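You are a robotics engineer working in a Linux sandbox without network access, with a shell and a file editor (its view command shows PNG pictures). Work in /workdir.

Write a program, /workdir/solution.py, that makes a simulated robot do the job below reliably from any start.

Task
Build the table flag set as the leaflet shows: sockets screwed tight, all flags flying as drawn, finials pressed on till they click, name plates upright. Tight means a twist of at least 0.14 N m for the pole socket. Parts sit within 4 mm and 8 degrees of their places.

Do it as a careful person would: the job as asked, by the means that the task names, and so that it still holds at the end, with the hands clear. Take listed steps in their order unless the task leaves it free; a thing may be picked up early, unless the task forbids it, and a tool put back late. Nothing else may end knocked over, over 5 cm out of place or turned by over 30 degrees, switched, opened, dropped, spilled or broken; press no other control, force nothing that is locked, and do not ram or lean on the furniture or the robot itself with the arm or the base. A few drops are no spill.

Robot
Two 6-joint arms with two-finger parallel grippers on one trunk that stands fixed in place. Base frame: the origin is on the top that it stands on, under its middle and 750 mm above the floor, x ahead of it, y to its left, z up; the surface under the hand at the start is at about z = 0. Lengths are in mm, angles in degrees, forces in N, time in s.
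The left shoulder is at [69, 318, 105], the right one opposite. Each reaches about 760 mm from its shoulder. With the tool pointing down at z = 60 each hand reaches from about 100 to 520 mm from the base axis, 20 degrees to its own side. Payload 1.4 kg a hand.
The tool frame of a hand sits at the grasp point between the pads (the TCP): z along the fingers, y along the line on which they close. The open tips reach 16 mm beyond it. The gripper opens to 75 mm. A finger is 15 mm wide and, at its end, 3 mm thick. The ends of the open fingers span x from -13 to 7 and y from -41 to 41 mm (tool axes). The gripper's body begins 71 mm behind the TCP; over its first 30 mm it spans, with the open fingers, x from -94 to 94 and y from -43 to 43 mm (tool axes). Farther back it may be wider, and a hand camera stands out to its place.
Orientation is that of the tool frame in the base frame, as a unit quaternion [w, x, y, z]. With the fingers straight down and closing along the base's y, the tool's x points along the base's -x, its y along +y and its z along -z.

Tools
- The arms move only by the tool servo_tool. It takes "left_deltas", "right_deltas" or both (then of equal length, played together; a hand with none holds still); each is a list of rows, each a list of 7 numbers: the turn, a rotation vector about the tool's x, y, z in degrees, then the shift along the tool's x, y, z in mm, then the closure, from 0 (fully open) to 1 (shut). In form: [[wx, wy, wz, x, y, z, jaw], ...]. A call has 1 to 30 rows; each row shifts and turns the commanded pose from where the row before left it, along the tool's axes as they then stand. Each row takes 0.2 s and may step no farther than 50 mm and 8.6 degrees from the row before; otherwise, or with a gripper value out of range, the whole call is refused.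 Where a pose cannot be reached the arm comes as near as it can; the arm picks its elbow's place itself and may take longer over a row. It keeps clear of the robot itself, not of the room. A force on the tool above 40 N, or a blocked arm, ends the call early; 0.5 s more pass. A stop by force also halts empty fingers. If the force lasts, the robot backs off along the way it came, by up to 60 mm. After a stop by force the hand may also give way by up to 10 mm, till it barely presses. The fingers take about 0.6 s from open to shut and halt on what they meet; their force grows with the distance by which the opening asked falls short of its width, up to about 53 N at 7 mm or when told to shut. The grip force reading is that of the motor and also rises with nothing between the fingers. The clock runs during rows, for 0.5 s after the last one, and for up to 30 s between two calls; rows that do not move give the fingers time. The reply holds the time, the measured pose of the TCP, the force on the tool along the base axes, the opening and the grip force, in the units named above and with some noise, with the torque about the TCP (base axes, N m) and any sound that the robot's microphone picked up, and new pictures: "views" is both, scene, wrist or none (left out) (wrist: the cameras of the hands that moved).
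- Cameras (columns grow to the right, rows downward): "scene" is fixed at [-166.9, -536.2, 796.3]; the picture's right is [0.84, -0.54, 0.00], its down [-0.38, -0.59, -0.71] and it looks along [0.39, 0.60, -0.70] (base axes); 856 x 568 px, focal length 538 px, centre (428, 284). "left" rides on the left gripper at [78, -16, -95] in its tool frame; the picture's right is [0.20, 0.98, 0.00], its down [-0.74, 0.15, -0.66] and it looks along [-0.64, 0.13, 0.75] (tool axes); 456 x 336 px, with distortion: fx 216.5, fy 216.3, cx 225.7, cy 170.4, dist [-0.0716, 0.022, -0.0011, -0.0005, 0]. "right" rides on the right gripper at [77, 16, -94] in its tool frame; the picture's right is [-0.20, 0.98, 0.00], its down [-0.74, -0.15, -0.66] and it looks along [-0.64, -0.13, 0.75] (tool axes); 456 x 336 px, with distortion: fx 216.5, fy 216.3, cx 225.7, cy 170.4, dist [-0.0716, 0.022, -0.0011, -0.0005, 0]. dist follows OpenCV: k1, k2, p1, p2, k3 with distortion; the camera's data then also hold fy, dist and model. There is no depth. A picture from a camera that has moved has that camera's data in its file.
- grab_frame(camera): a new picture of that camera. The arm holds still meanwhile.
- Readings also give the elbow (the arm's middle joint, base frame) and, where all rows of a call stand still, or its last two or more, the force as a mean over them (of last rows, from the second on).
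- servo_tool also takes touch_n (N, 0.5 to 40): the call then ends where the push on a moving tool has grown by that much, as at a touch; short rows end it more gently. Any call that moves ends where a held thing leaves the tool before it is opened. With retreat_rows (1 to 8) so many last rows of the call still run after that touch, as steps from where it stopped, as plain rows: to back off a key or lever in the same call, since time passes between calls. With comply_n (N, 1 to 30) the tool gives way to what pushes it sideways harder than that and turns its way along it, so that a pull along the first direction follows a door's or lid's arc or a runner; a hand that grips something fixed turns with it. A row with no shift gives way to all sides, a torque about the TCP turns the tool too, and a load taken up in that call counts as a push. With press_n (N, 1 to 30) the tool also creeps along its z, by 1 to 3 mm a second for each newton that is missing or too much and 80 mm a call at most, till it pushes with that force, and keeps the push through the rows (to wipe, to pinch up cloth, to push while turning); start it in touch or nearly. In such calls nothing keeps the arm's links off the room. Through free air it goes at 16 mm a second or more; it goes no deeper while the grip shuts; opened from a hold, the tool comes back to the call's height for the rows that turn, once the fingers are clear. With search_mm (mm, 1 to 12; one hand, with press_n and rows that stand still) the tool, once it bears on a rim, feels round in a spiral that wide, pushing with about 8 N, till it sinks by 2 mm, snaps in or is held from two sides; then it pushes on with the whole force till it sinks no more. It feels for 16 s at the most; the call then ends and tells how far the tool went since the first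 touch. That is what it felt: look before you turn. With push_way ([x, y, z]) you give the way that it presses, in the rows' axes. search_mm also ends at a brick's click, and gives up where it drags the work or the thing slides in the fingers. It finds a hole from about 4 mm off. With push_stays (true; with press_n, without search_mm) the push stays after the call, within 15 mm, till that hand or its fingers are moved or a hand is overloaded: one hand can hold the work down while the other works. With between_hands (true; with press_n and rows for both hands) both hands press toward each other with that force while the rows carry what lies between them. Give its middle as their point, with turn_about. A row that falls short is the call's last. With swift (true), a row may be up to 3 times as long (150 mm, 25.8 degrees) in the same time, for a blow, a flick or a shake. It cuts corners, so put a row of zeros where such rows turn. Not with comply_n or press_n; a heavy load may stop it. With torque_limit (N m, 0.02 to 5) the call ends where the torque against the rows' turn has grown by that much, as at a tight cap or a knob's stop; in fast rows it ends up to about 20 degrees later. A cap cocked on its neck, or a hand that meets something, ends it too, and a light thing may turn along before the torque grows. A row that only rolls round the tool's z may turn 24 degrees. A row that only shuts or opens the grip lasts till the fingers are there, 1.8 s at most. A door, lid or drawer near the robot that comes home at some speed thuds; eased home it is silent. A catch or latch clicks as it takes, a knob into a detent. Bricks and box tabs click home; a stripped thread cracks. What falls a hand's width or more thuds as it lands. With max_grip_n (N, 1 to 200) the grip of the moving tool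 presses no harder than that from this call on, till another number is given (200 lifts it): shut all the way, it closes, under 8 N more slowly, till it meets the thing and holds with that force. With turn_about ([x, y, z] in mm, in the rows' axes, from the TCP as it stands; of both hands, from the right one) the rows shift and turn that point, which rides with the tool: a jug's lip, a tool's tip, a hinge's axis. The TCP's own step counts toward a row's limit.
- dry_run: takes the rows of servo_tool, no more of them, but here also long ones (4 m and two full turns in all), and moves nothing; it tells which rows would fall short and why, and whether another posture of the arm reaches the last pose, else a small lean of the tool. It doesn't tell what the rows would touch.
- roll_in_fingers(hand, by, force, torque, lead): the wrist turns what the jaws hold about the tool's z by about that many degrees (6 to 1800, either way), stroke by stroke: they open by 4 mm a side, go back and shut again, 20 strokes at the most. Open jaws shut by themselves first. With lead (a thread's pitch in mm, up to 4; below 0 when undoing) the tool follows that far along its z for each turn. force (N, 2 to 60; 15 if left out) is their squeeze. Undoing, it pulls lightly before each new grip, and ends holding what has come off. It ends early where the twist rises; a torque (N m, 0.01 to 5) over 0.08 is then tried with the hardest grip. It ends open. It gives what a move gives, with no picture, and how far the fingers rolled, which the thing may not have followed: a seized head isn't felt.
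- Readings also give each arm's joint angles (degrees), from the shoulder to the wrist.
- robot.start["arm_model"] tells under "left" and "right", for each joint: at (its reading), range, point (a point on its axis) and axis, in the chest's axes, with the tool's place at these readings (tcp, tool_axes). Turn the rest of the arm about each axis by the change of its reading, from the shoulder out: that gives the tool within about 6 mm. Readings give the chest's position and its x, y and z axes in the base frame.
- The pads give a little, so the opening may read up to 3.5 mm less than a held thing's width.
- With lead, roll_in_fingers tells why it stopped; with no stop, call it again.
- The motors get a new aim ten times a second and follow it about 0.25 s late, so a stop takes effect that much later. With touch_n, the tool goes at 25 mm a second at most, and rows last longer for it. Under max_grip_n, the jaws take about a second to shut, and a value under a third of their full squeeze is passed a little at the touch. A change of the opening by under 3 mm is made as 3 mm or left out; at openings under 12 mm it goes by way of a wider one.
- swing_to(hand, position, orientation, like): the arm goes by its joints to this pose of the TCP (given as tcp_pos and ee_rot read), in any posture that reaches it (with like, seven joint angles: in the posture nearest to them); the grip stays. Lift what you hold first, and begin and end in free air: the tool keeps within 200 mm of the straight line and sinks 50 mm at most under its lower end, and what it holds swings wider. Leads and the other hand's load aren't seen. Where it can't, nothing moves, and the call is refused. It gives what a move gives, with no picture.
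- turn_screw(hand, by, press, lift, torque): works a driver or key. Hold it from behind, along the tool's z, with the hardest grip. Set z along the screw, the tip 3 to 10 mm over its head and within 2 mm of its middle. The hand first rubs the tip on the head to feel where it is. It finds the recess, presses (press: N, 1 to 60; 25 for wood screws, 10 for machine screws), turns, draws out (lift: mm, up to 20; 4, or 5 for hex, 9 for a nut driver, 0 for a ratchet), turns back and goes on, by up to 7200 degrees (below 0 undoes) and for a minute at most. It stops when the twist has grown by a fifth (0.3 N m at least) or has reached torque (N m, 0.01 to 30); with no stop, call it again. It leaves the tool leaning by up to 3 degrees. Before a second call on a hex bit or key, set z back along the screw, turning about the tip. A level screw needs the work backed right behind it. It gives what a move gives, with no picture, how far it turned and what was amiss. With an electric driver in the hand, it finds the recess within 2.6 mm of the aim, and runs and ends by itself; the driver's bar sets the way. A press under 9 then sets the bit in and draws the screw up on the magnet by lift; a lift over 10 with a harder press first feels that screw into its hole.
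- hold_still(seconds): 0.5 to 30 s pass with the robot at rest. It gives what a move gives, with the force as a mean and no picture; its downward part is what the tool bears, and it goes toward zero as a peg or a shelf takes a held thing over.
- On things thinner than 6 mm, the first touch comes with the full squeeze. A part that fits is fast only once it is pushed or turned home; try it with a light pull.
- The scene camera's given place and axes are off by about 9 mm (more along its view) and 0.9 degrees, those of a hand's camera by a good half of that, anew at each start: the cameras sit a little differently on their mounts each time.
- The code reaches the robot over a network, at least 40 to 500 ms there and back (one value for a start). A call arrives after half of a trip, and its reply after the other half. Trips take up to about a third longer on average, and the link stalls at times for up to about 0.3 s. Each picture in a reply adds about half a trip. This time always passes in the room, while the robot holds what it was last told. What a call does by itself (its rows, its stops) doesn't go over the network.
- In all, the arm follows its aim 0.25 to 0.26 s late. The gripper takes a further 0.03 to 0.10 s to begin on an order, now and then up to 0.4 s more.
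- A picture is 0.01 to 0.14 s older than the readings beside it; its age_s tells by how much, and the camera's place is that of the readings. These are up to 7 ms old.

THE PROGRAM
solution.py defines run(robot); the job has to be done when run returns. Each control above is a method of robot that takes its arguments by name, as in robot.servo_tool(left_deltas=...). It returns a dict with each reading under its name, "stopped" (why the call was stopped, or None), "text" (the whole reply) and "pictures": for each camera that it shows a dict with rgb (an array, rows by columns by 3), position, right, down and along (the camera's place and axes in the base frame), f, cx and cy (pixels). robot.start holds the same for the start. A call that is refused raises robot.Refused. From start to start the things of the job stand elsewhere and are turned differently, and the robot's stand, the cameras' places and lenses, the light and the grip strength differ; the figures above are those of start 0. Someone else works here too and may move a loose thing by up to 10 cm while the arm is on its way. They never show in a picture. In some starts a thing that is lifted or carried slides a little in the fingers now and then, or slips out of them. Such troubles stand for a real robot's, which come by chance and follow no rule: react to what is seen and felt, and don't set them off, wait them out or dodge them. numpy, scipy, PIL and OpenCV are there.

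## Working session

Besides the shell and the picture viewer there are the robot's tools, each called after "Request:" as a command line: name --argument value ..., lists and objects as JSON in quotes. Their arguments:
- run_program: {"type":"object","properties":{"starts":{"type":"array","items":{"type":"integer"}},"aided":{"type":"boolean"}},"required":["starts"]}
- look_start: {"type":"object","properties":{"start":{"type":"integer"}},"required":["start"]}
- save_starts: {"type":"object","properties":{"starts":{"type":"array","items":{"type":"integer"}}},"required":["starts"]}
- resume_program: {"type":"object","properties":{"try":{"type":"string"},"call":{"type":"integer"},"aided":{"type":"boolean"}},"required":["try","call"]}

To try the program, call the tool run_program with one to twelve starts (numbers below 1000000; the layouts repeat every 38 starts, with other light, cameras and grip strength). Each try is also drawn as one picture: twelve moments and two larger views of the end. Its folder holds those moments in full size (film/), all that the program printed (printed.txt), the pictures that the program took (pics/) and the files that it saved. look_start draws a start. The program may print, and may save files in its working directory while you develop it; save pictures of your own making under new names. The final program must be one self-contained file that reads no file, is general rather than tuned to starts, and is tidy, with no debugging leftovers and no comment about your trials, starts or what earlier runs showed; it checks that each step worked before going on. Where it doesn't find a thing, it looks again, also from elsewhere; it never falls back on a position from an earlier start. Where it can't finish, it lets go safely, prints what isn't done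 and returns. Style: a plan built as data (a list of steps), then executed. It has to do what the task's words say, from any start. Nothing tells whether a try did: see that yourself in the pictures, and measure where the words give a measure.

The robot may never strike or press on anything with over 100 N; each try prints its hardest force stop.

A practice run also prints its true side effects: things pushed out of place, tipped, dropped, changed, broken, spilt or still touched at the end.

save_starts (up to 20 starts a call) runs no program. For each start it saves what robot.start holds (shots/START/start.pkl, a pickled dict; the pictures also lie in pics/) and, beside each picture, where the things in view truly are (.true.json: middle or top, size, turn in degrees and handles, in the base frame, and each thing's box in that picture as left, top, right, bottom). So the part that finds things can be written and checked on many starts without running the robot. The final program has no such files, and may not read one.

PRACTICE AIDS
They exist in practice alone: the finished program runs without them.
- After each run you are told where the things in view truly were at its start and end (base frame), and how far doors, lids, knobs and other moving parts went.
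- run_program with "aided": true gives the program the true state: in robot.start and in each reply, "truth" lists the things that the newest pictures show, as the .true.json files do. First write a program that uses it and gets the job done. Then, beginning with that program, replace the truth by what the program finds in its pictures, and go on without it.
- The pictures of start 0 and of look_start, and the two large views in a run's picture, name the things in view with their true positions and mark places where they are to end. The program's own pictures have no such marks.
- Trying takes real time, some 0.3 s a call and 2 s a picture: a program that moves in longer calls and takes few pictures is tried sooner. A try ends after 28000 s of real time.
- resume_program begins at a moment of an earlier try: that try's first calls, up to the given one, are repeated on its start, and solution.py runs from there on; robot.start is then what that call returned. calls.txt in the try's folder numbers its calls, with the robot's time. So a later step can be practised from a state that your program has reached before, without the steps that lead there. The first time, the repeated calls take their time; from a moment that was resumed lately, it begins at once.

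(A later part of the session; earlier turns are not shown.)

```bash
cd /workdir && cat src/p_flags.py && cat src/m_fitting.py
```

```text
# ---------------------------------------------------------------- flags

SLEEVE_GRIPS = Grips(FLAGS[0], 14.6, 28, 20, lambda x, height, tilt, depth: ((height - 30) / 20) ** 2 + ((abs(tilt) - 65) / 50) ** 2 + ((depth - 6) / 7) ** 2,
                     [0], (22, 36, 48), ROUND, both_ways(range(30, 151, 10)), (4, 9), rolls=True)
PINCH_GRIPS = Grips(FLAGS[0], 14.6, 22, 20, lambda x, height, tilt, depth: 8 / np.maximum(overhang(tilt, depth), 0.1) + ((height - 30) / 20) ** 2 + ((abs(tilt) - 90) / 16) ** 2,
                    [0], (18, 30, 42), both_ways([*range(52, 73, 4), *range(108, 129, 4)]), both_ways(range(70, 111, 10)), np.arange(11.5, 16, 0.7), press=2.5, rolls=True)
CLOTH_GRIPS = Grips(FLAGS[0], 1.2, 18, 20, lambda x, height, tilt, depth: 1 + ((x - 30) / 35) ** 2 + ((abs(tilt) - 55) / 60) ** 2,
                    (25, 50, 78), (14, 30, 46), (0, 180), np.arange(-170, 171, 10), (8,))
FLAG_END_GRIPS = Grips(FLAGS[0], 60, 72, 15, lambda x, height, tilt, depth: 2 + ((depth - 8) / 7) ** 2,
                       [0], [0], (0, 180), np.arange(-180, 180, 7.5), (6, 9.5, 12), shift(z=30) @ turn(X, 90))
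FLAG_GRIPS = (SLEEVE_GRIPS, PINCH_GRIPS, CLOTH_GRIPS, FLAG_END_GRIPS)
FLAG_RESTS = tuple((lying, (0, -10, 10)) for lying in FLAGS[0].rests[1:])
CLOTH_TOP = COLLAR_TOP + 58


def free_swing(cell, flag, k):
    """The angles from the base's x, to either side, at which a flag can hang on its pole and still be swung home."""
    angles = np.arange(0, 360, 10)
    balls = moved_balls(seat(cell, STUDS[k], COLLAR_TOP) @ turn(Z, angles), flag.kind.balls)
    free = gap_to_things(balls, cell.others(flag, cell.mounted[POLE, k])) > 2
    return np.r_[0, angles[1:][np.cumprod(free[1:]) > 0], -angles[1:][np.cumprod(free[:0:-1]) > 0]]


def flag_errand(cell, flag, k):
    yaws = np.unique(wrap(free_swing(cell, flag, k)))
    goals = seat(cell, STUDS[k], COLLAR_TOP) @ turn(Z, yaws)
    cloths = [obstacle("cloth", other.kind.solids[1:], other.pose) for other in cell.all(*FLAGS) if other in cell.mounted.values()]
    gaps = gap_to_things(moved_balls(goals, flag.kind.balls[flag.kind.balls[:, X] > 10]), cloths)
    goal_costs = (yaws != 0) * (1 + np.abs(yaws) / 70 + 8 * ramp(gaps, 16, 3))

    def move(arm, grips, grasps, costs):
        return None if grips is FLAG_END_GRIPS else cheapest_move(cell, arm, flag, grips, grasps, costs, goals, goal_costs, POLE_TOP - COLLAR_TOP + 17)

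    return Errand(flag, FLAG_GRIPS, 40, move, FLAG_RESTS)


def covered(cell, flag):
    """Whether another loose flag lies on this one."""
    others = [other for other in cell.loose(*FLAGS) if other is not flag]
    rising = moved_balls(shift(z=np.array([10, 20, 30])) @ flag.pose, flag.kind.balls)
    return not cell.holder(flag) and gap_to_things(rising, others).min() < -0.5


def hang_flag(cell, k):
    flag = cell.all(FLAGS[k])[0]
    if covered(cell, flag) and not cell.troubles:
        raise Trouble(f"the {flag.kind.name} lies under another")
    if (FLAGS[k - 1], k - 1) in cell.mounted:
        fly_flag(cell, k - 1, 25, 65)  # the end of its cloth leaves no room for a finger
    move = fetch(cell, FLAGS[k], flag_errand, k)
    arm = move.arm
    print("    flag yaw", heading(inverse(cell.base.pose) @ move.goal), arm.grips.width, arm.grips.opening)
    Insertion(cell, move, Thing(BARE_TOP, seat(cell, STUDS[k], POLE_TOP)), POLE_TOP - COLLAR_TOP, (1.3, 1.3), 10).run()
    lower(arm, seat(cell, STUDS[k], COLLAR_TOP), POLE_TOP - COLLAR_TOP, 20, max_grip_n=4)
    let_go(arm)
    flag.pose, cell.mounted[flag.kind, k] = seat(cell, STUDS[k], COLLAR_TOP) @ turn(Z, heading(inverse(cell.base.pose) @ flag.pose)), flag
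    withdraw(arm)


def sight_flag(cell, k):
    """Finds how a flag hangs on its pole, and gives its angle from the base's x."""
    flag, pole = cell.mounted[FLAGS[k], k], cell.mounted[POLE, k]
    hung = seat(cell, STUDS[k], COLLAR_TOP) @ turn(Z, heading(inverse(cell.base.pose) @ flag.pose))
    views, others = [], cell.others(flag, pole)
    for count in (2, 1, 1):
        views = look_round(cell, carry(hung, [(35, 0, 40)])[0], 190, count, views, skip=[flag, pole], elevation=50)
        best = max((fit_thing(flag.kind, start, views, others, (1.5, 1.5, 1, 1.2, 1.2, 8), pivot=(0, 0, 0))
                    for start in [hung] + likely_turns(flag.kind, hung, views, np.arange(0, 360, 4))), key=lambda seen: seen.score + seen.support)
        print(f"    flag seen {best.score:.2f} {best.support:.2f}", untwist(inverse(seat(cell, STUDS[k], COLLAR_TOP)) @ best.pose))
        if best.support > 0.6:
            break
    if not best.support > 0.4:
        check_seat(cell, flag.kind, k)
        raise Trouble(f"the {flag.kind.name} is not to be seen on its pole")
    flag.pose = best.pose
    return heading(inverse(cell.base.pose) @ flag.pose)


def best_push(cell, k, start, end):
    """An arm and a path of its tool that push the cloth from one angle round to another, or else half of the way."""
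    flag, axis, way = cell.mounted[FLAGS[k], k], seat(cell, STUDS[k], CLOTH_TOP), np.sign(end - start)
    axis[:2, 3] = flag.at(0, 0, 52)[:2] if abs(start) < 30 else cell.mounted[POLE, k].at(0, 0, 135)[:2]

    def path(postures, radius, angles):
        return touching_poses(axis @ turn(Z, angles) @ shift(radius) @ turn(Z, 90 - 90 * way), postures, 13)

    choices = []
    for share, radius, arm in itertools.product((1, 0.5), (72, 55, 38), cell.free_arms()):
        if choices and share < 1:
            break
        ends = start - 12 * way, start + share * (end - start)
        space = cell.space(arm, arm.hand(0), [flag])
        space.things.append(obstacle("sleeve", flag.kind.solids[:1], flag.pose))
        cost, posture = best_poke(space, path(POKES, radius, np.linspace(*ends, int(abs(ends[1] - ends[0]) / 25) + 2)), 40)
        if np.isfinite(cost):
            angles = ends[0] + (ends[1] - ends[0]) * np.r_[0, eased(int(abs(ends[1] - ends[0]) / 3) + 3)]
            choices.append((cost + (72 - radius) / 12, arm, path(posture[None], radius, angles)[0]))
    if not choices:
        raise Trouble(f"no finger gets to the {flag.kind.name}")
    return min(choices, key=lambda choice: choice[0])[1:]


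def fly_flag(cell, k, within=3, goal=0):
    """Swings a flag round its pole with a fingertip till it flies along the base, or at an angle to it; tells how many pushes that took."""
    flag, way, overshoot = cell.mounted[FLAGS[k], k], 0, 0
    for count in range(8):
        angle, cell.zones = sight_flag(cell, k), []
        if abs(angle - goal) < max(within, 0.7 * count):
            return count
        overshoot = np.clip(overshoot + 0.8 * way * (angle - goal), -5, 5) if abs(angle - goal) < 8 else 0
        swing = free_swing(cell, flag, k)
        if abs(angle) > 90 and not swing.min() - 20 < angle < swing.max() + 20:
            angle -= np.sign(angle) * 360
        way = np.sign(goal - angle)
        arm, tools = best_push(cell, k, angle, goal - way * min(overshoot, abs(goal - angle) - 0.5))
        print("    push", arm.name, angle, 180 - lean(tools[0]), len(tools))
        cell.go(arm, arm.postures(shift(z=POKE_RISE) @ tools[0]), 0)
        poke(arm, tools)
        flag.pose = seat(cell, STUDS[k], COLLAR_TOP) @ turn(Z, goal)
        cell.zones = [obstacle("swing of the cloth", [lathe([(0, 93), (60, 93)])], flag.pose)]
    raise Trouble(f"the {flag.kind.name} doesn't stay where it is pushed")


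def fit_flag(cell, k):
    if (FLAGS[k], k) not in cell.mounted:
        hang_flag(cell, k)
    fly_flag(cell, k)
    if (FLAGS[k - 1], k - 1) in cell.mounted:
        fly_flag(cell, k - 1)


def check_flags(cell):
    """Looks at every flag again, and sets right those that have been brushed aside."""
    for _ in range(3):
        if not sum(fly_flag(cell, k, 4) for k in (2, 1, 0)):
            return
    raise Trouble("the flags don't all stay along the base")


# ---------------------------------------------------------------- bringing a part into its seat

HOVER = 3.0


def seat(cell, place, height):
    return cell.base.pose @ shift(*place, height)


def sight_base(cell, views, point):
    """Sets the base, with all that is on it, to where the views show it near a point."""
    seen = sight_stand(cell, cell.base, views, point)
    if seen.support < 0.45:
        cell.lost.add(cell.base)
        raise Trouble("the base has moved")
    if seen.support > 0:
        move_along(cell, cell.base, seen.pose)


def by_base(cell, view, point):
    """The view, moved so that it shows the base where that is taken to be."""
    seen = sight_stand(cell, cell.base, [view], point)
    return view.moved(cell.base.pose @ inverse(seen.pose), 0.4) if seen.support > 0.45 else view


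def check_seat(cell, kind, k, view=None):
    """Makes sure from two sides that a part is in its seat. One that is found elsewhere counts as loose again."""
    part = cell.mounted[kind, k]
    in_base = inverse(cell.base.pose) @ part.pose

    def misplaced(seen):
        rises = carry(seen, kind.corners)[:, Z] - carry(cell.base.pose @ in_base, kind.corners)[:, Z]
        print("    in seat?", kind.name, rises.max(), (inverse(cell.base.pose @ in_base) @ seen)[:3, 3])
        return np.abs(rises).max() > 4.5 or length((inverse(cell.base.pose @ in_base) @ seen)[:2, 3]) > 5

    if view:
        sight_base(cell, [view], part.pose[:3, 3])
        point = part.pose[:3, 3] + 35 * UP
        views = [view, by_base(cell, cell.look_at(point, 180, skip=[part], square_to=point - view.camera[:3, 3], elevation=40), part.pose[:3, 3])]
        seen = fit_thing(kind, part.pose, views, cell.others(part), (1.5, 1.5, 2, 3, 3, 3), (5, 3, 2))
        print(f"    seat support {seen.support:.2f}")
        if seen.support > 0.65 and not misplaced(seen.pose):
            return
    views, found = locate(cell, part), part.pose
    if length(found[:3, 3] - (cell.base.pose @ in_base)[:3, 3]) < 30:
        sight_base(cell, views, found[:3, 3])
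    part.pose = found if misplaced(found) else cell.base.pose @ in_base
    if misplaced(found):
        del cell.mounted[kind, k]
        raise Trouble(f"the {kind.name} is not in its seat")


def sight_top(top, views, part):
    """Sets the top of a pole to where the views show it under a held part; tells whether they fix its place."""
    start = best_shift(top.kind.drawn, top.pose, [view.without([part]) for view in views], 12)
    fit = fit_outline(top.kind.drawn, start, views, (2, 2, 2, 1, 1, 0.1), part.pieces(), (3, 2, 2))
    print(f"    top seen {fit.support:.2f} n {fit.count}", fit.pose[:3, 3] - top.pose[:3, 3], fit.spread[:3], "from foot", fit.pose[:3, 3] - part.pose[:3, 3])
    if fit.support > 0.5:
        top.pose, top.support = pose(top.pose[:3, :3], fit.pose[:3, 3]), fit.support
    return fit.support > 0.5 and fit.spread[:2].max() < 0.7


def likeliest_spot(misses, capture, sight_line):
    """Where a hole most likely is, from its supposed place, after the part has met its rim at these spots.

    The flatter the camera's line of sight, the less it tells about the distance."""
    steps = np.arange(-8, 8.1, 0.25)
    spots, along = np.dstack(np.meshgrid(steps, steps)), unit(sight_line[:2])
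    stretch = np.clip(1.3 * length(sight_line[:2]) / abs(sight_line[Z]), 1, 2.5)
    belief = (1 + (length(spots - (spots @ along)[..., None] * along * (1 - 1 / stretch)) / 2) ** 2) ** -2.5
    for miss in misses:
        belief *= 1 - 0.92 * np.exp(-length((spots - miss) / capture) ** 4)
    return spots.reshape(-1, 2)[cv2.GaussianBlur(belief, (0, 0), sigmaX=2 * capture[0], sigmaY=2 * capture[1]).argmax()]


class Insertion:
    """Feels the held part into a hole or onto a pin of the target, whose rim lies that high above the move's goal.

    capture is how far off the part may be along the target's x and y, and probe how far below the rim it is sent."""

    def __init__(self, cell, move, target, rim, capture, probe):
        self.cell, self.arm, self.part, self.target, self.capture, self.probe = cell, move.arm, move.arm.held, target, np.array(capture), probe
        self.at_rim, self.aside = inverse(target.pose) @ move.goal @ shift(z=rim), np.zeros(2)

    def tool(self, height):
        return self.target.pose @ shift(*self.aside, height) @ self.at_rim @ self.arm.grasp

    def place(self, T=None):
        """Where the part, or another pose, is from the part's place on the rim."""
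        return (inverse(self.target.pose) @ (self.part.pose if T is None else T))[:3, 3] - self.at_rim[:3, 3]

    def line_up(self, height, tries):
        return self.arm.line_up(self.tool(height), -UP, 0.45 * self.capture.min(), tries, inverse(self.arm.grasp)[:3, 3])

    def sight_base(self, views):
        sight_base(self.cell, views, (self.target.pose @ self.at_rim)[:3, 3])

    def arrive(self):
        self.cell.go(self.arm, self.arm.postures(self.tool(HOVER + 14)))
        if self.target is self.cell.base:
            self.sight_base([check_grip(self.arm)])

    def take_sight(self, helped):
        """Looks where the target lies under the part, and gives the line of sight.

        If help is asked for, or the hand's own camera looks too flatly, the other hand looks on from the side."""
        cell, arm, target, on_base = self.cell, self.arm, self.target, self.target is self.cell.base
        self.line_up(HOVER + 4 * (not on_base), 1)
        views = [check_grip(arm)]
        sight_line = self.place(views[0].camera)
        for _ in range(2):
            views += side_views(cell, arm, views) if helped or not on_base or unit(sight_line)[Z] < 0.5 else []
            if len(views) > 1:
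                fit_grasp(arm, views)
                arm.taken = arm.grasp
            if on_base:
                self.sight_base(views)
            if on_base or sight_top(target, views, self.part):
                break
        if not on_base and not target.support > 0.5:
            cell.lost.add(min(cell.all(POLE), key=lambda pole: pole.distance(target.pose[None, :3, 3])))
            raise Trouble("the top of the pole is not to be seen")
        return UP if len(views) > 1 else sight_line

    def peck(self):
        """Lowers the part, shaking it a little if it stands on the rim, and tells whether it went in."""
        arm, probe, above = self.arm, self.probe, self.place()
        arm.glide(shift(z=-above[Z] - probe) @ arm.tool, 3)
        first = self.place()
        if self.place()[Z] > -0.55 * probe:
            arm.servo(arm.aim + SHAKE)
        if -0.15 * probe > self.place()[Z] > -0.55 * probe:
            push(arm, 4)
        print("    peck", self.aside, "above", above, "reached", first, self.place(), arm.force)
        return self.place()[Z] < -0.55 * probe and length(self.place()[:2] / (self.capture + 6)) < 1

    def run(self):
        arm = self.arm
        self.part.failed += (self.tool(0),)
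        self.arrive()
        felt = -np.inf  # how high the part has stood on the rim
        for series in range(4):
            self.aside, misses = np.zeros(2), []
            arm.renew_aim(120)
            sight_line = self.take_sight(series > 0)
            if self.target is not self.cell.base:
                self.target.pose = shift(z=np.clip(felt - 0.5 - (self.target.pose @ self.at_rim)[Z, 3], 0, 4)) @ self.target.pose
            for _ in range(2 + series if self.target is self.cell.base else 1 + series // 2):
                self.aside = likeliest_spot(misses, self.capture, sight_line)
                if self.line_up(HOVER, 4) > 3:
                    arm.stale = np.inf
                else:
                    misses.append(self.place()[:2])
                    if self.peck():
                        return
                    felt = self.part.pose[Z, 3]
                arm.glide(shift(z=HOVER + 9 - self.place()[Z]) @ arm.tool, 5)
                if arm.stale == np.inf:
                    break
        raise Trouble(f"the {self.part.kind.name} doesn't find its seat")


def push(arm, force, at=None, way=-UP, **options):
    """Bears down or another way with a force, where the tool is or at another pose, shaking the joints so that all of it comes through."""
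    posture = arm.joints if at is None else arm.postures(at)
    aim = (arm.read if at is None else arm.build.read_joints(posture, 0)) + arm.push_offset(posture, force, way)
    aims = np.concatenate([np.linspace(arm.aim, aim, int(np.abs(aim - arm.aim).max() / 2) + 4)[1:], aim + 0.6 * SHAKE])
    if force and arm.first_short(aims) is not None or arm.drive(aims, **options):
        arm.shunned.append(posture)
        raise Trouble(f"the {arm.name} arm can't bear down in that posture")


def lower(arm, rest, rim, drop, **options):
    """Slides the held part from a rim that high straight down to the height of a pose, or so near it that it may drop the rest."""
    top, height = arm.tool, rest[2, 3]
    for _ in range(8):
        left = arm.held.pose[2, 3] - height
        goal = shift(z=arm.tool[2, 3] - top[2, 3] - min(left + 2, 22)) @ top
        arm.glide(goal, 4, **options)
        if arm.tool[2, 3] - goal[2, 3] > 5 and arm.held.pose[2, 3] - height < rim - 14:
            arm.servo(arm.aim + SHAKE)
        print("    lower", arm.held.pose[2, 3] - height, offset(arm.tool, top), arm.force, arm.reply[arm.name + "_grasp_force"], arm.width)
        if length(offset(arm.tool, top)[:2]) > 3.9:
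            raise Trouble(f"the {arm.held.kind.name} goes down beside its seat")
        if left < 20 or arm.tool[2, 3] - goal[2, 3] > 8:
            break
    if arm.held.pose[2, 3] - height > drop:
        raise Trouble(f"the {arm.held.kind.name} sticks on its way down")
```

```bash
cd /workdir && cat src/f_arm.py && cat t119.py && cat t129.py
```

```text
# ---------------------------------------------------------------- the arms

STIFFNESS = np.radians([80, 80, 80, 10, 10, 10])  # N m per degree
SHAKE = np.outer((1.5, -1.1, 0.7, -0.3, 0), (0.35, 0.65, -0.45, -0.5, -0.55, 0.45))
ROW_MM, ROW_DEGREES = 48.0, 8.3
SHORTFALL = re.compile(r"\(row (\d+): .*?short by ([\d.]+) mm")


def friction(q):
    """Degrees that each joint trails its aim."""
    return np.array([0.25, 0.27, 0.1, 0.48, 0.48, 0.43]) + (0, 0.09, 0.13, 0.02, 0.03, 0) * np.abs(weight_torques(q)) / STIFFNESS


def eased(count):
    """Shares of a way, from its first step to its end, that begin and end gently."""
    steps = np.minimum(1, np.minimum(np.arange(count) + 0.8, np.arange(count)[::-1] * 0.8 + 0.3) / 2.2)
    return np.cumsum(steps) / steps.sum()


class Arm:
    """One arm. It is told true poses; it turns them into what the motors must read, and leads their friction."""

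    def __init__(self, robot, name):
        self.robot, self.name, self.side = robot, name, SIDES[name]
        self.stated_root = shift(60, 300 * self.side)
        self.build = Build(self.side, np.eye(4))
        self.gains = np.ones(3)
        self.held, self.grips, self.grasp, self.taken = None, None, None, None
        self.riders = {}  # things that are stuck to the held one, with their poses in its frame
        self.opening = OPENING
        self.way, self.bias = np.zeros(6), np.zeros(6)
        self.stale = np.inf  # rows since the commanded pose was set afresh; endless once it is no longer known
        self.shunned, self.heard = [], ""  # postures that the robot wouldn't take; sounds
        self.take_readings(robot.start)
        self.aim, self.arrived = self.read, self.tool

    def take_readings(self, reply):
        self.reply = reply
        angles, mirror = reply[f"{self.name}_joint angles"], -self.side
        read = np.array([mirror * angles[0], angles[1], angles[3], angles[4], mirror * (angles[5] - 90), mirror * angles[6]])
        frames = links(self.stated_root, read)
        rates = np.radians(1000 * np.array([joint_torques(frames, frames[6, :3, 3], way) for way in np.eye(3)]))
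        miss = reply[f"{self.name}_tcp_pos"] - frames[6, :3, 3]
        self.read = read + rates.T @ np.linalg.solve(rates @ rates.T + 12 * np.eye(3), miss)
        self.heard += reply.get("heard") or ""
        for thing, at in self.load().items():
            thing.pose = self.tool @ at
        self.width, self.force = reply[f"{self.name}_gripper_width"], np.array(reply[f"{self.name}_wrist_force"])

    @property
    def joints(self):
        return self.build.true_joints(self.read, self.way)

    @property
    def tool(self):
        return self.frames(self.joints)[6]

    def frames(self, q):
        return links(self.build.root, q, self.build.tool)

    def solve(self, tool):
        return solve_joints(self.build.root, tool, self.build.tool)

    def leeway(self, q):
        """Degrees left to the nearest joint limit; far below 0 where there is no posture."""
        read = q - self.build.zero
        return np.nan_to_num(np.minimum(read - JOINT_LOW, JOINT_HIGH - read).min(-1), nan=-99)

    def steps(self, aims):
        """The tool's steps from each of these joint aims to the next, as shift and turn."""
        tools = links(self.stated_root, np.clip(aims, JOINT_LOW + 0.3, JOINT_HIGH - 0.3))[:, 6]
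        return untwist(inverse(tools[:-1]) @ tools[1:])

    def rows(self, steps):
        jaw = float(np.clip(1 - self.opening / OPENING, 0, 1))
        return {f"{self.name}_deltas": [[*map(float, step[3:]), *map(float, step[:3]), jaw] for step in steps]}

    def first_short(self, aims):
        """The number of the first of these aims that the robot says it would fall short of, or None."""
        asked = np.unique(np.linspace(0, len(aims) - 1, 30).round().astype(int))
        short = SHORTFALL.search(self.robot.dry_run(**self.rows(self.steps([self.aim, *aims[asked]])))["text"])
        return asked[int(short[1]) - 1] if short else None

    def drive(self, aims, **options):
        """Sends the joints through these aims, and tells why they were stopped, if they were."""
        steps = []
        for aim in np.clip(aims, JOINT_LOW + 0.3, JOINT_HIGH - 0.3):
            splits = (self.steps(np.linspace(self.aim, aim, count)) for count in itertools.count(2))
            steps += list(next(split for split in splits if length(split[:, :3]).max() < ROW_MM and length(split[:, 3:]).max() < ROW_DEGREES))
            self.aim = aim
        for first in range(0, len(steps), 30):
            self.take_readings(self.robot.servo_tool(**self.rows(steps[first:first + 30]), **options))
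            short = SHORTFALL.search(self.reply["text"])
            stop = self.reply["stopped"] or short and float(short[2]) >= 3 and "the pose is out of its reach"
            self.stale += np.inf if stop or short else len(steps[first:first + 30])
            if stop:
                self.aim = self.read
                self.shunned += [self.joints] * bool(short)
                return stop
        return None

    def servo(self, aims, **options):
        stop = self.drive(aims, **options)
        if stop:
            raise Trouble(f"the {self.name} arm was stopped: {stop}")

    def renew_aim(self, after=0):
        """Sets the commanded pose afresh if it has drifted for so many rows, or is not known. Only for use in free air."""
        if self.stale < after:
            return
        aim = np.clip(self.read, JOINT_LOW + 1, JOINT_HIGH - 1)
        tool, mirror = links(self.stated_root, aim)[6], -self.side
        like = [mirror * aim[0], aim[1], 0, aim[2], aim[3], mirror * aim[4] + 90, mirror * aim[5]]
        reply = self.robot.swing_to(hand=self.name, position=tool[:3, 3].tolist(), like=[float(a) for a in like],
                                    orientation=np.roll(Rotation.from_matrix(tool[:3, :3]).as_quat(), 1).tolist())
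        self.aim, self.stale, self.bias = aim, 0, np.zeros(6)
        self.take_readings(reply)

    def aims_for(self, path):
        """Aims that take the joints through true angles in spite of their friction, and the way that each then went last."""
        last, way, aims = self.joints, self.way, []
        lead = np.clip(self.aim - self.read, -friction(last) - 0.4, friction(last) + 0.4)
        for q, usual in zip(path, friction(path)):
            most = np.maximum(usual, np.abs(lead) - 0.03 * np.abs(q - last))
            lead = np.clip(lead + 2 * (q - last), np.where(lead < 0, -most, -usual), np.where(lead > 0, most, usual))
            way, last = np.clip(way + (q - last) / 0.15, -1, 1), q
            aims.append(self.build.read_joints(q, way) + lead)
        return np.array(aims), way

    def follow(self, path, **options):
        """Moves through true joint angles, a row for each."""
        aims, self.way = self.aims_for(np.array(path))
        self.servo(aims, **options)

    def travel(self, stops):
        """Moves in straight lines of the joints through the given postures, and tells whether it got there.

        Of a way that the robot wouldn't follow, no more is tried than the very beginning; an arm that is held up goes back."""
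        path, last = [], self.joints
        for stop in stops:
            tools = self.frames(np.linspace(last, stop, 8))[:, 6]
            steps = untwist(inverse(tools[:-1]) @ tools[1:])
            rows = max(7 * length(steps[:, :3]).max() / 44, 7 * length(steps[:, 3:]).max() / 7.6, np.abs(stop - last).max() / 7)
            path += list(last + (stop - last) * eased(int(rows) + 4)[:, None])
            last = stop
        aims, way = self.aims_for(np.array(path))
        short = self.first_short(aims)
        if short is not None:
            if short < 3:
                self.drive(aims[:5])
            else:
                self.shunned.append(path[short])
            return False
        self.way = way
        self.servo(aims)
        self.bias, self.arrived = np.zeros(6), self.tool
        if np.abs(self.aim - self.read).max() < 3:
            return True
        print("    held up", self.name, self.aim - self.read, self.force, self.stale)
        if self.stale < np.inf:
            self.shunned.append(self.joints)
            self.servo(aims[::-1])
        if np.abs(self.aim - self.read).max() >= 3:
            self.aim, self.stale = self.read, np.inf
        return False

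    def postures(self, tools):
        path = self.solve(tools)
        if self.leeway(path).min() < -1.5:
            raise Trouble(f"the {self.name} arm can't reach that far")
        return path

    def glide(self, goal, step=10.0, **options):
        """Moves the tool in a straight line, by at most step mm a row."""
        way = offset(goal, self.tool)
        count = int(max(length(way[:3]), 2.5 * length(way[3:])) / step + 2.5)
        self.follow(self.postures(nudge(self.tool, way * eased(count)[:, None])), **options)

    def settle(self, posture):
        """Shakes the joints loose from their friction round a posture."""
        self.servo(self.build.read_joints(posture, 0) + SHAKE)
        self.way = np.zeros(6)

    def line_up(self, goal, way, within, tries=3, point=(0, 0, 0)):
        """Comes up to a pose along a way, after shaking the joints loose, till a point of the tool is near enough to its line.

        Tells how near that is."""
        path = self.postures(pose(position=np.outer(np.linspace(-9, 0, 5), way)) @ goal)
        going = np.clip((path[-1] - path[0]) / 0.7, -1, 1)
        wanted = self.build.read_joints(path, going)
        for gain in (0.7, 0.5, 0.4, 0.4)[:tries]:
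            self.servo(np.concatenate([wanted[0] + SHAKE, wanted[1:] + friction(path[-1]) * going]) + self.bias)
            self.way, self.bias = going, np.clip(self.bias + gain * (wanted[-1] - self.read), -2, 2)
            miss = carry(self.tool, [point])[0] - carry(goal, [point])[0]
            miss = length(miss - 0.6 * (miss @ way) * way)
            if miss < within:
                break
        print("      line up", gain, miss, self.bias, self.stale)
        return miss

    def push_offset(self, q, force, way=-UP):
        """What to add to the joint aims for the fingertips to push with a force, straight down or another way."""
        frames = self.frames(q)
        return joint_torques(frames, carry(frames[..., 6, :, :], [(0, 0, 9)])[..., 0, :], force * way) / STIFFNESS

    def set_opening(self, opening, **options):
        self.opening = opening
        self.servo([self.aim] * 2, **options)

    def look(self):
        """A new picture from this hand, at rest."""
        self.servo([self.aim], views="wrist")
        pictures = self.reply.get("pictures") or {}
        if self.name not in pictures:
            pictures = self.robot.grab_frame(camera=self.name)["pictures"]
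        view = View(pictures[self.name])
        view.side, view.read, view.way, view.width = self.side, self.read, self.way, self.width
        return self.place_view(view)

    def place_view(self, view):
        tool = self.frames(self.build.true_joints(view.read, view.way))[6]
        view.place(tool, tool @ self.build.camera, self.gains)
        return view

    def body(self, q):
        """The balls of the arm's links, without the gripper."""
        frames = self.frames(q)
        return np.concatenate([moved_balls(frames[..., k, :, :], balls) for k, balls in enumerate(LINK_BALLS)], -2)

    def load(self):
        """The things that the hand carries, with their poses in tool axes."""
        things = {self.held: np.eye(4), **self.riders} if self.held else {}
        return {thing: inverse(self.grasp) @ at for thing, at in things.items()}

    def hand(self, width, skip=()):
        """The balls of the gripper and of what it carries, in tool axes."""
        load = [moved_balls(at, thing.kind.balls) for thing, at in self.load().items() if thing not in skip]
        return np.concatenate([gripper_balls(self.side, width), *load])
from fake import *
import io,contextlib,sys,traceback
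def go(run,ck,f,*a,show=('move','flag yaw','lettering','TROU','slip')):
    cell,R=start(run,ck); o=io.StringIO(); t=time.time()
    with contextlib.redirect_stdout(o):
        try: f(cell,*a)
        except Trouble as e: print('TROUBLE',e)
        except Exception: print('TROUBLE',traceback.format_exc().replace('\n',' | '))
    print(run,ck,f'{time.time()-t:.0f}s'); [print('  ',' '.join(l.split())[:400 if 'TROU' in l else 150]) for l in o.getvalue().split('\n') if any(s in l for s in show)]
    return cell,R
if __name__=='__main__':
    go('043_start68',811,hang_flag,2); go('040_start69',744,hang_flag,1)
    go('043_start90',983,stand_plate,1,show=('move','letter','TROU','plate scores','pick miss'))
    cell,R=start('043_start88',[int(f[-8:-4]) for f in sorted(__import__('glob').glob('runs/043_start88/ck_*'))if int(f[-8:-4])>=265][0])
    arm=cell.arms[1]; sp=cell.space(arm,beside=cell.arms[0].joints); a=arm.joints; t=time.time(); cell.slip_away(arm,sp); print(a,arm.joints,sp.clearance([a,arm.joints]),time.time()-t)
from t119 import *
import t122
for run,ck in (('044_start56',63),('044_start60',69),('044_start74',121)):
    cell=load(run,ck); fl=cell.all(*FLAGS); knot=[f for f in fl if stuck_to(f,fl)]; t=time.time()
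    for a in knot:
        for b in stuck_to(a,knot):
            c,e,w=best_tug(a,b,knot); g=e.grips[0]; k=g.costs.argmin(); print('   pad',carry(g.tools[k],[(-2,0,8)])[0],'z',g.tools[k][:3,Z],'joint',(inverse(a.pose)@junction(a,b))[:3,3],(g.costs<g.costs.min()+3).sum())
    print(time.time()-t)
```

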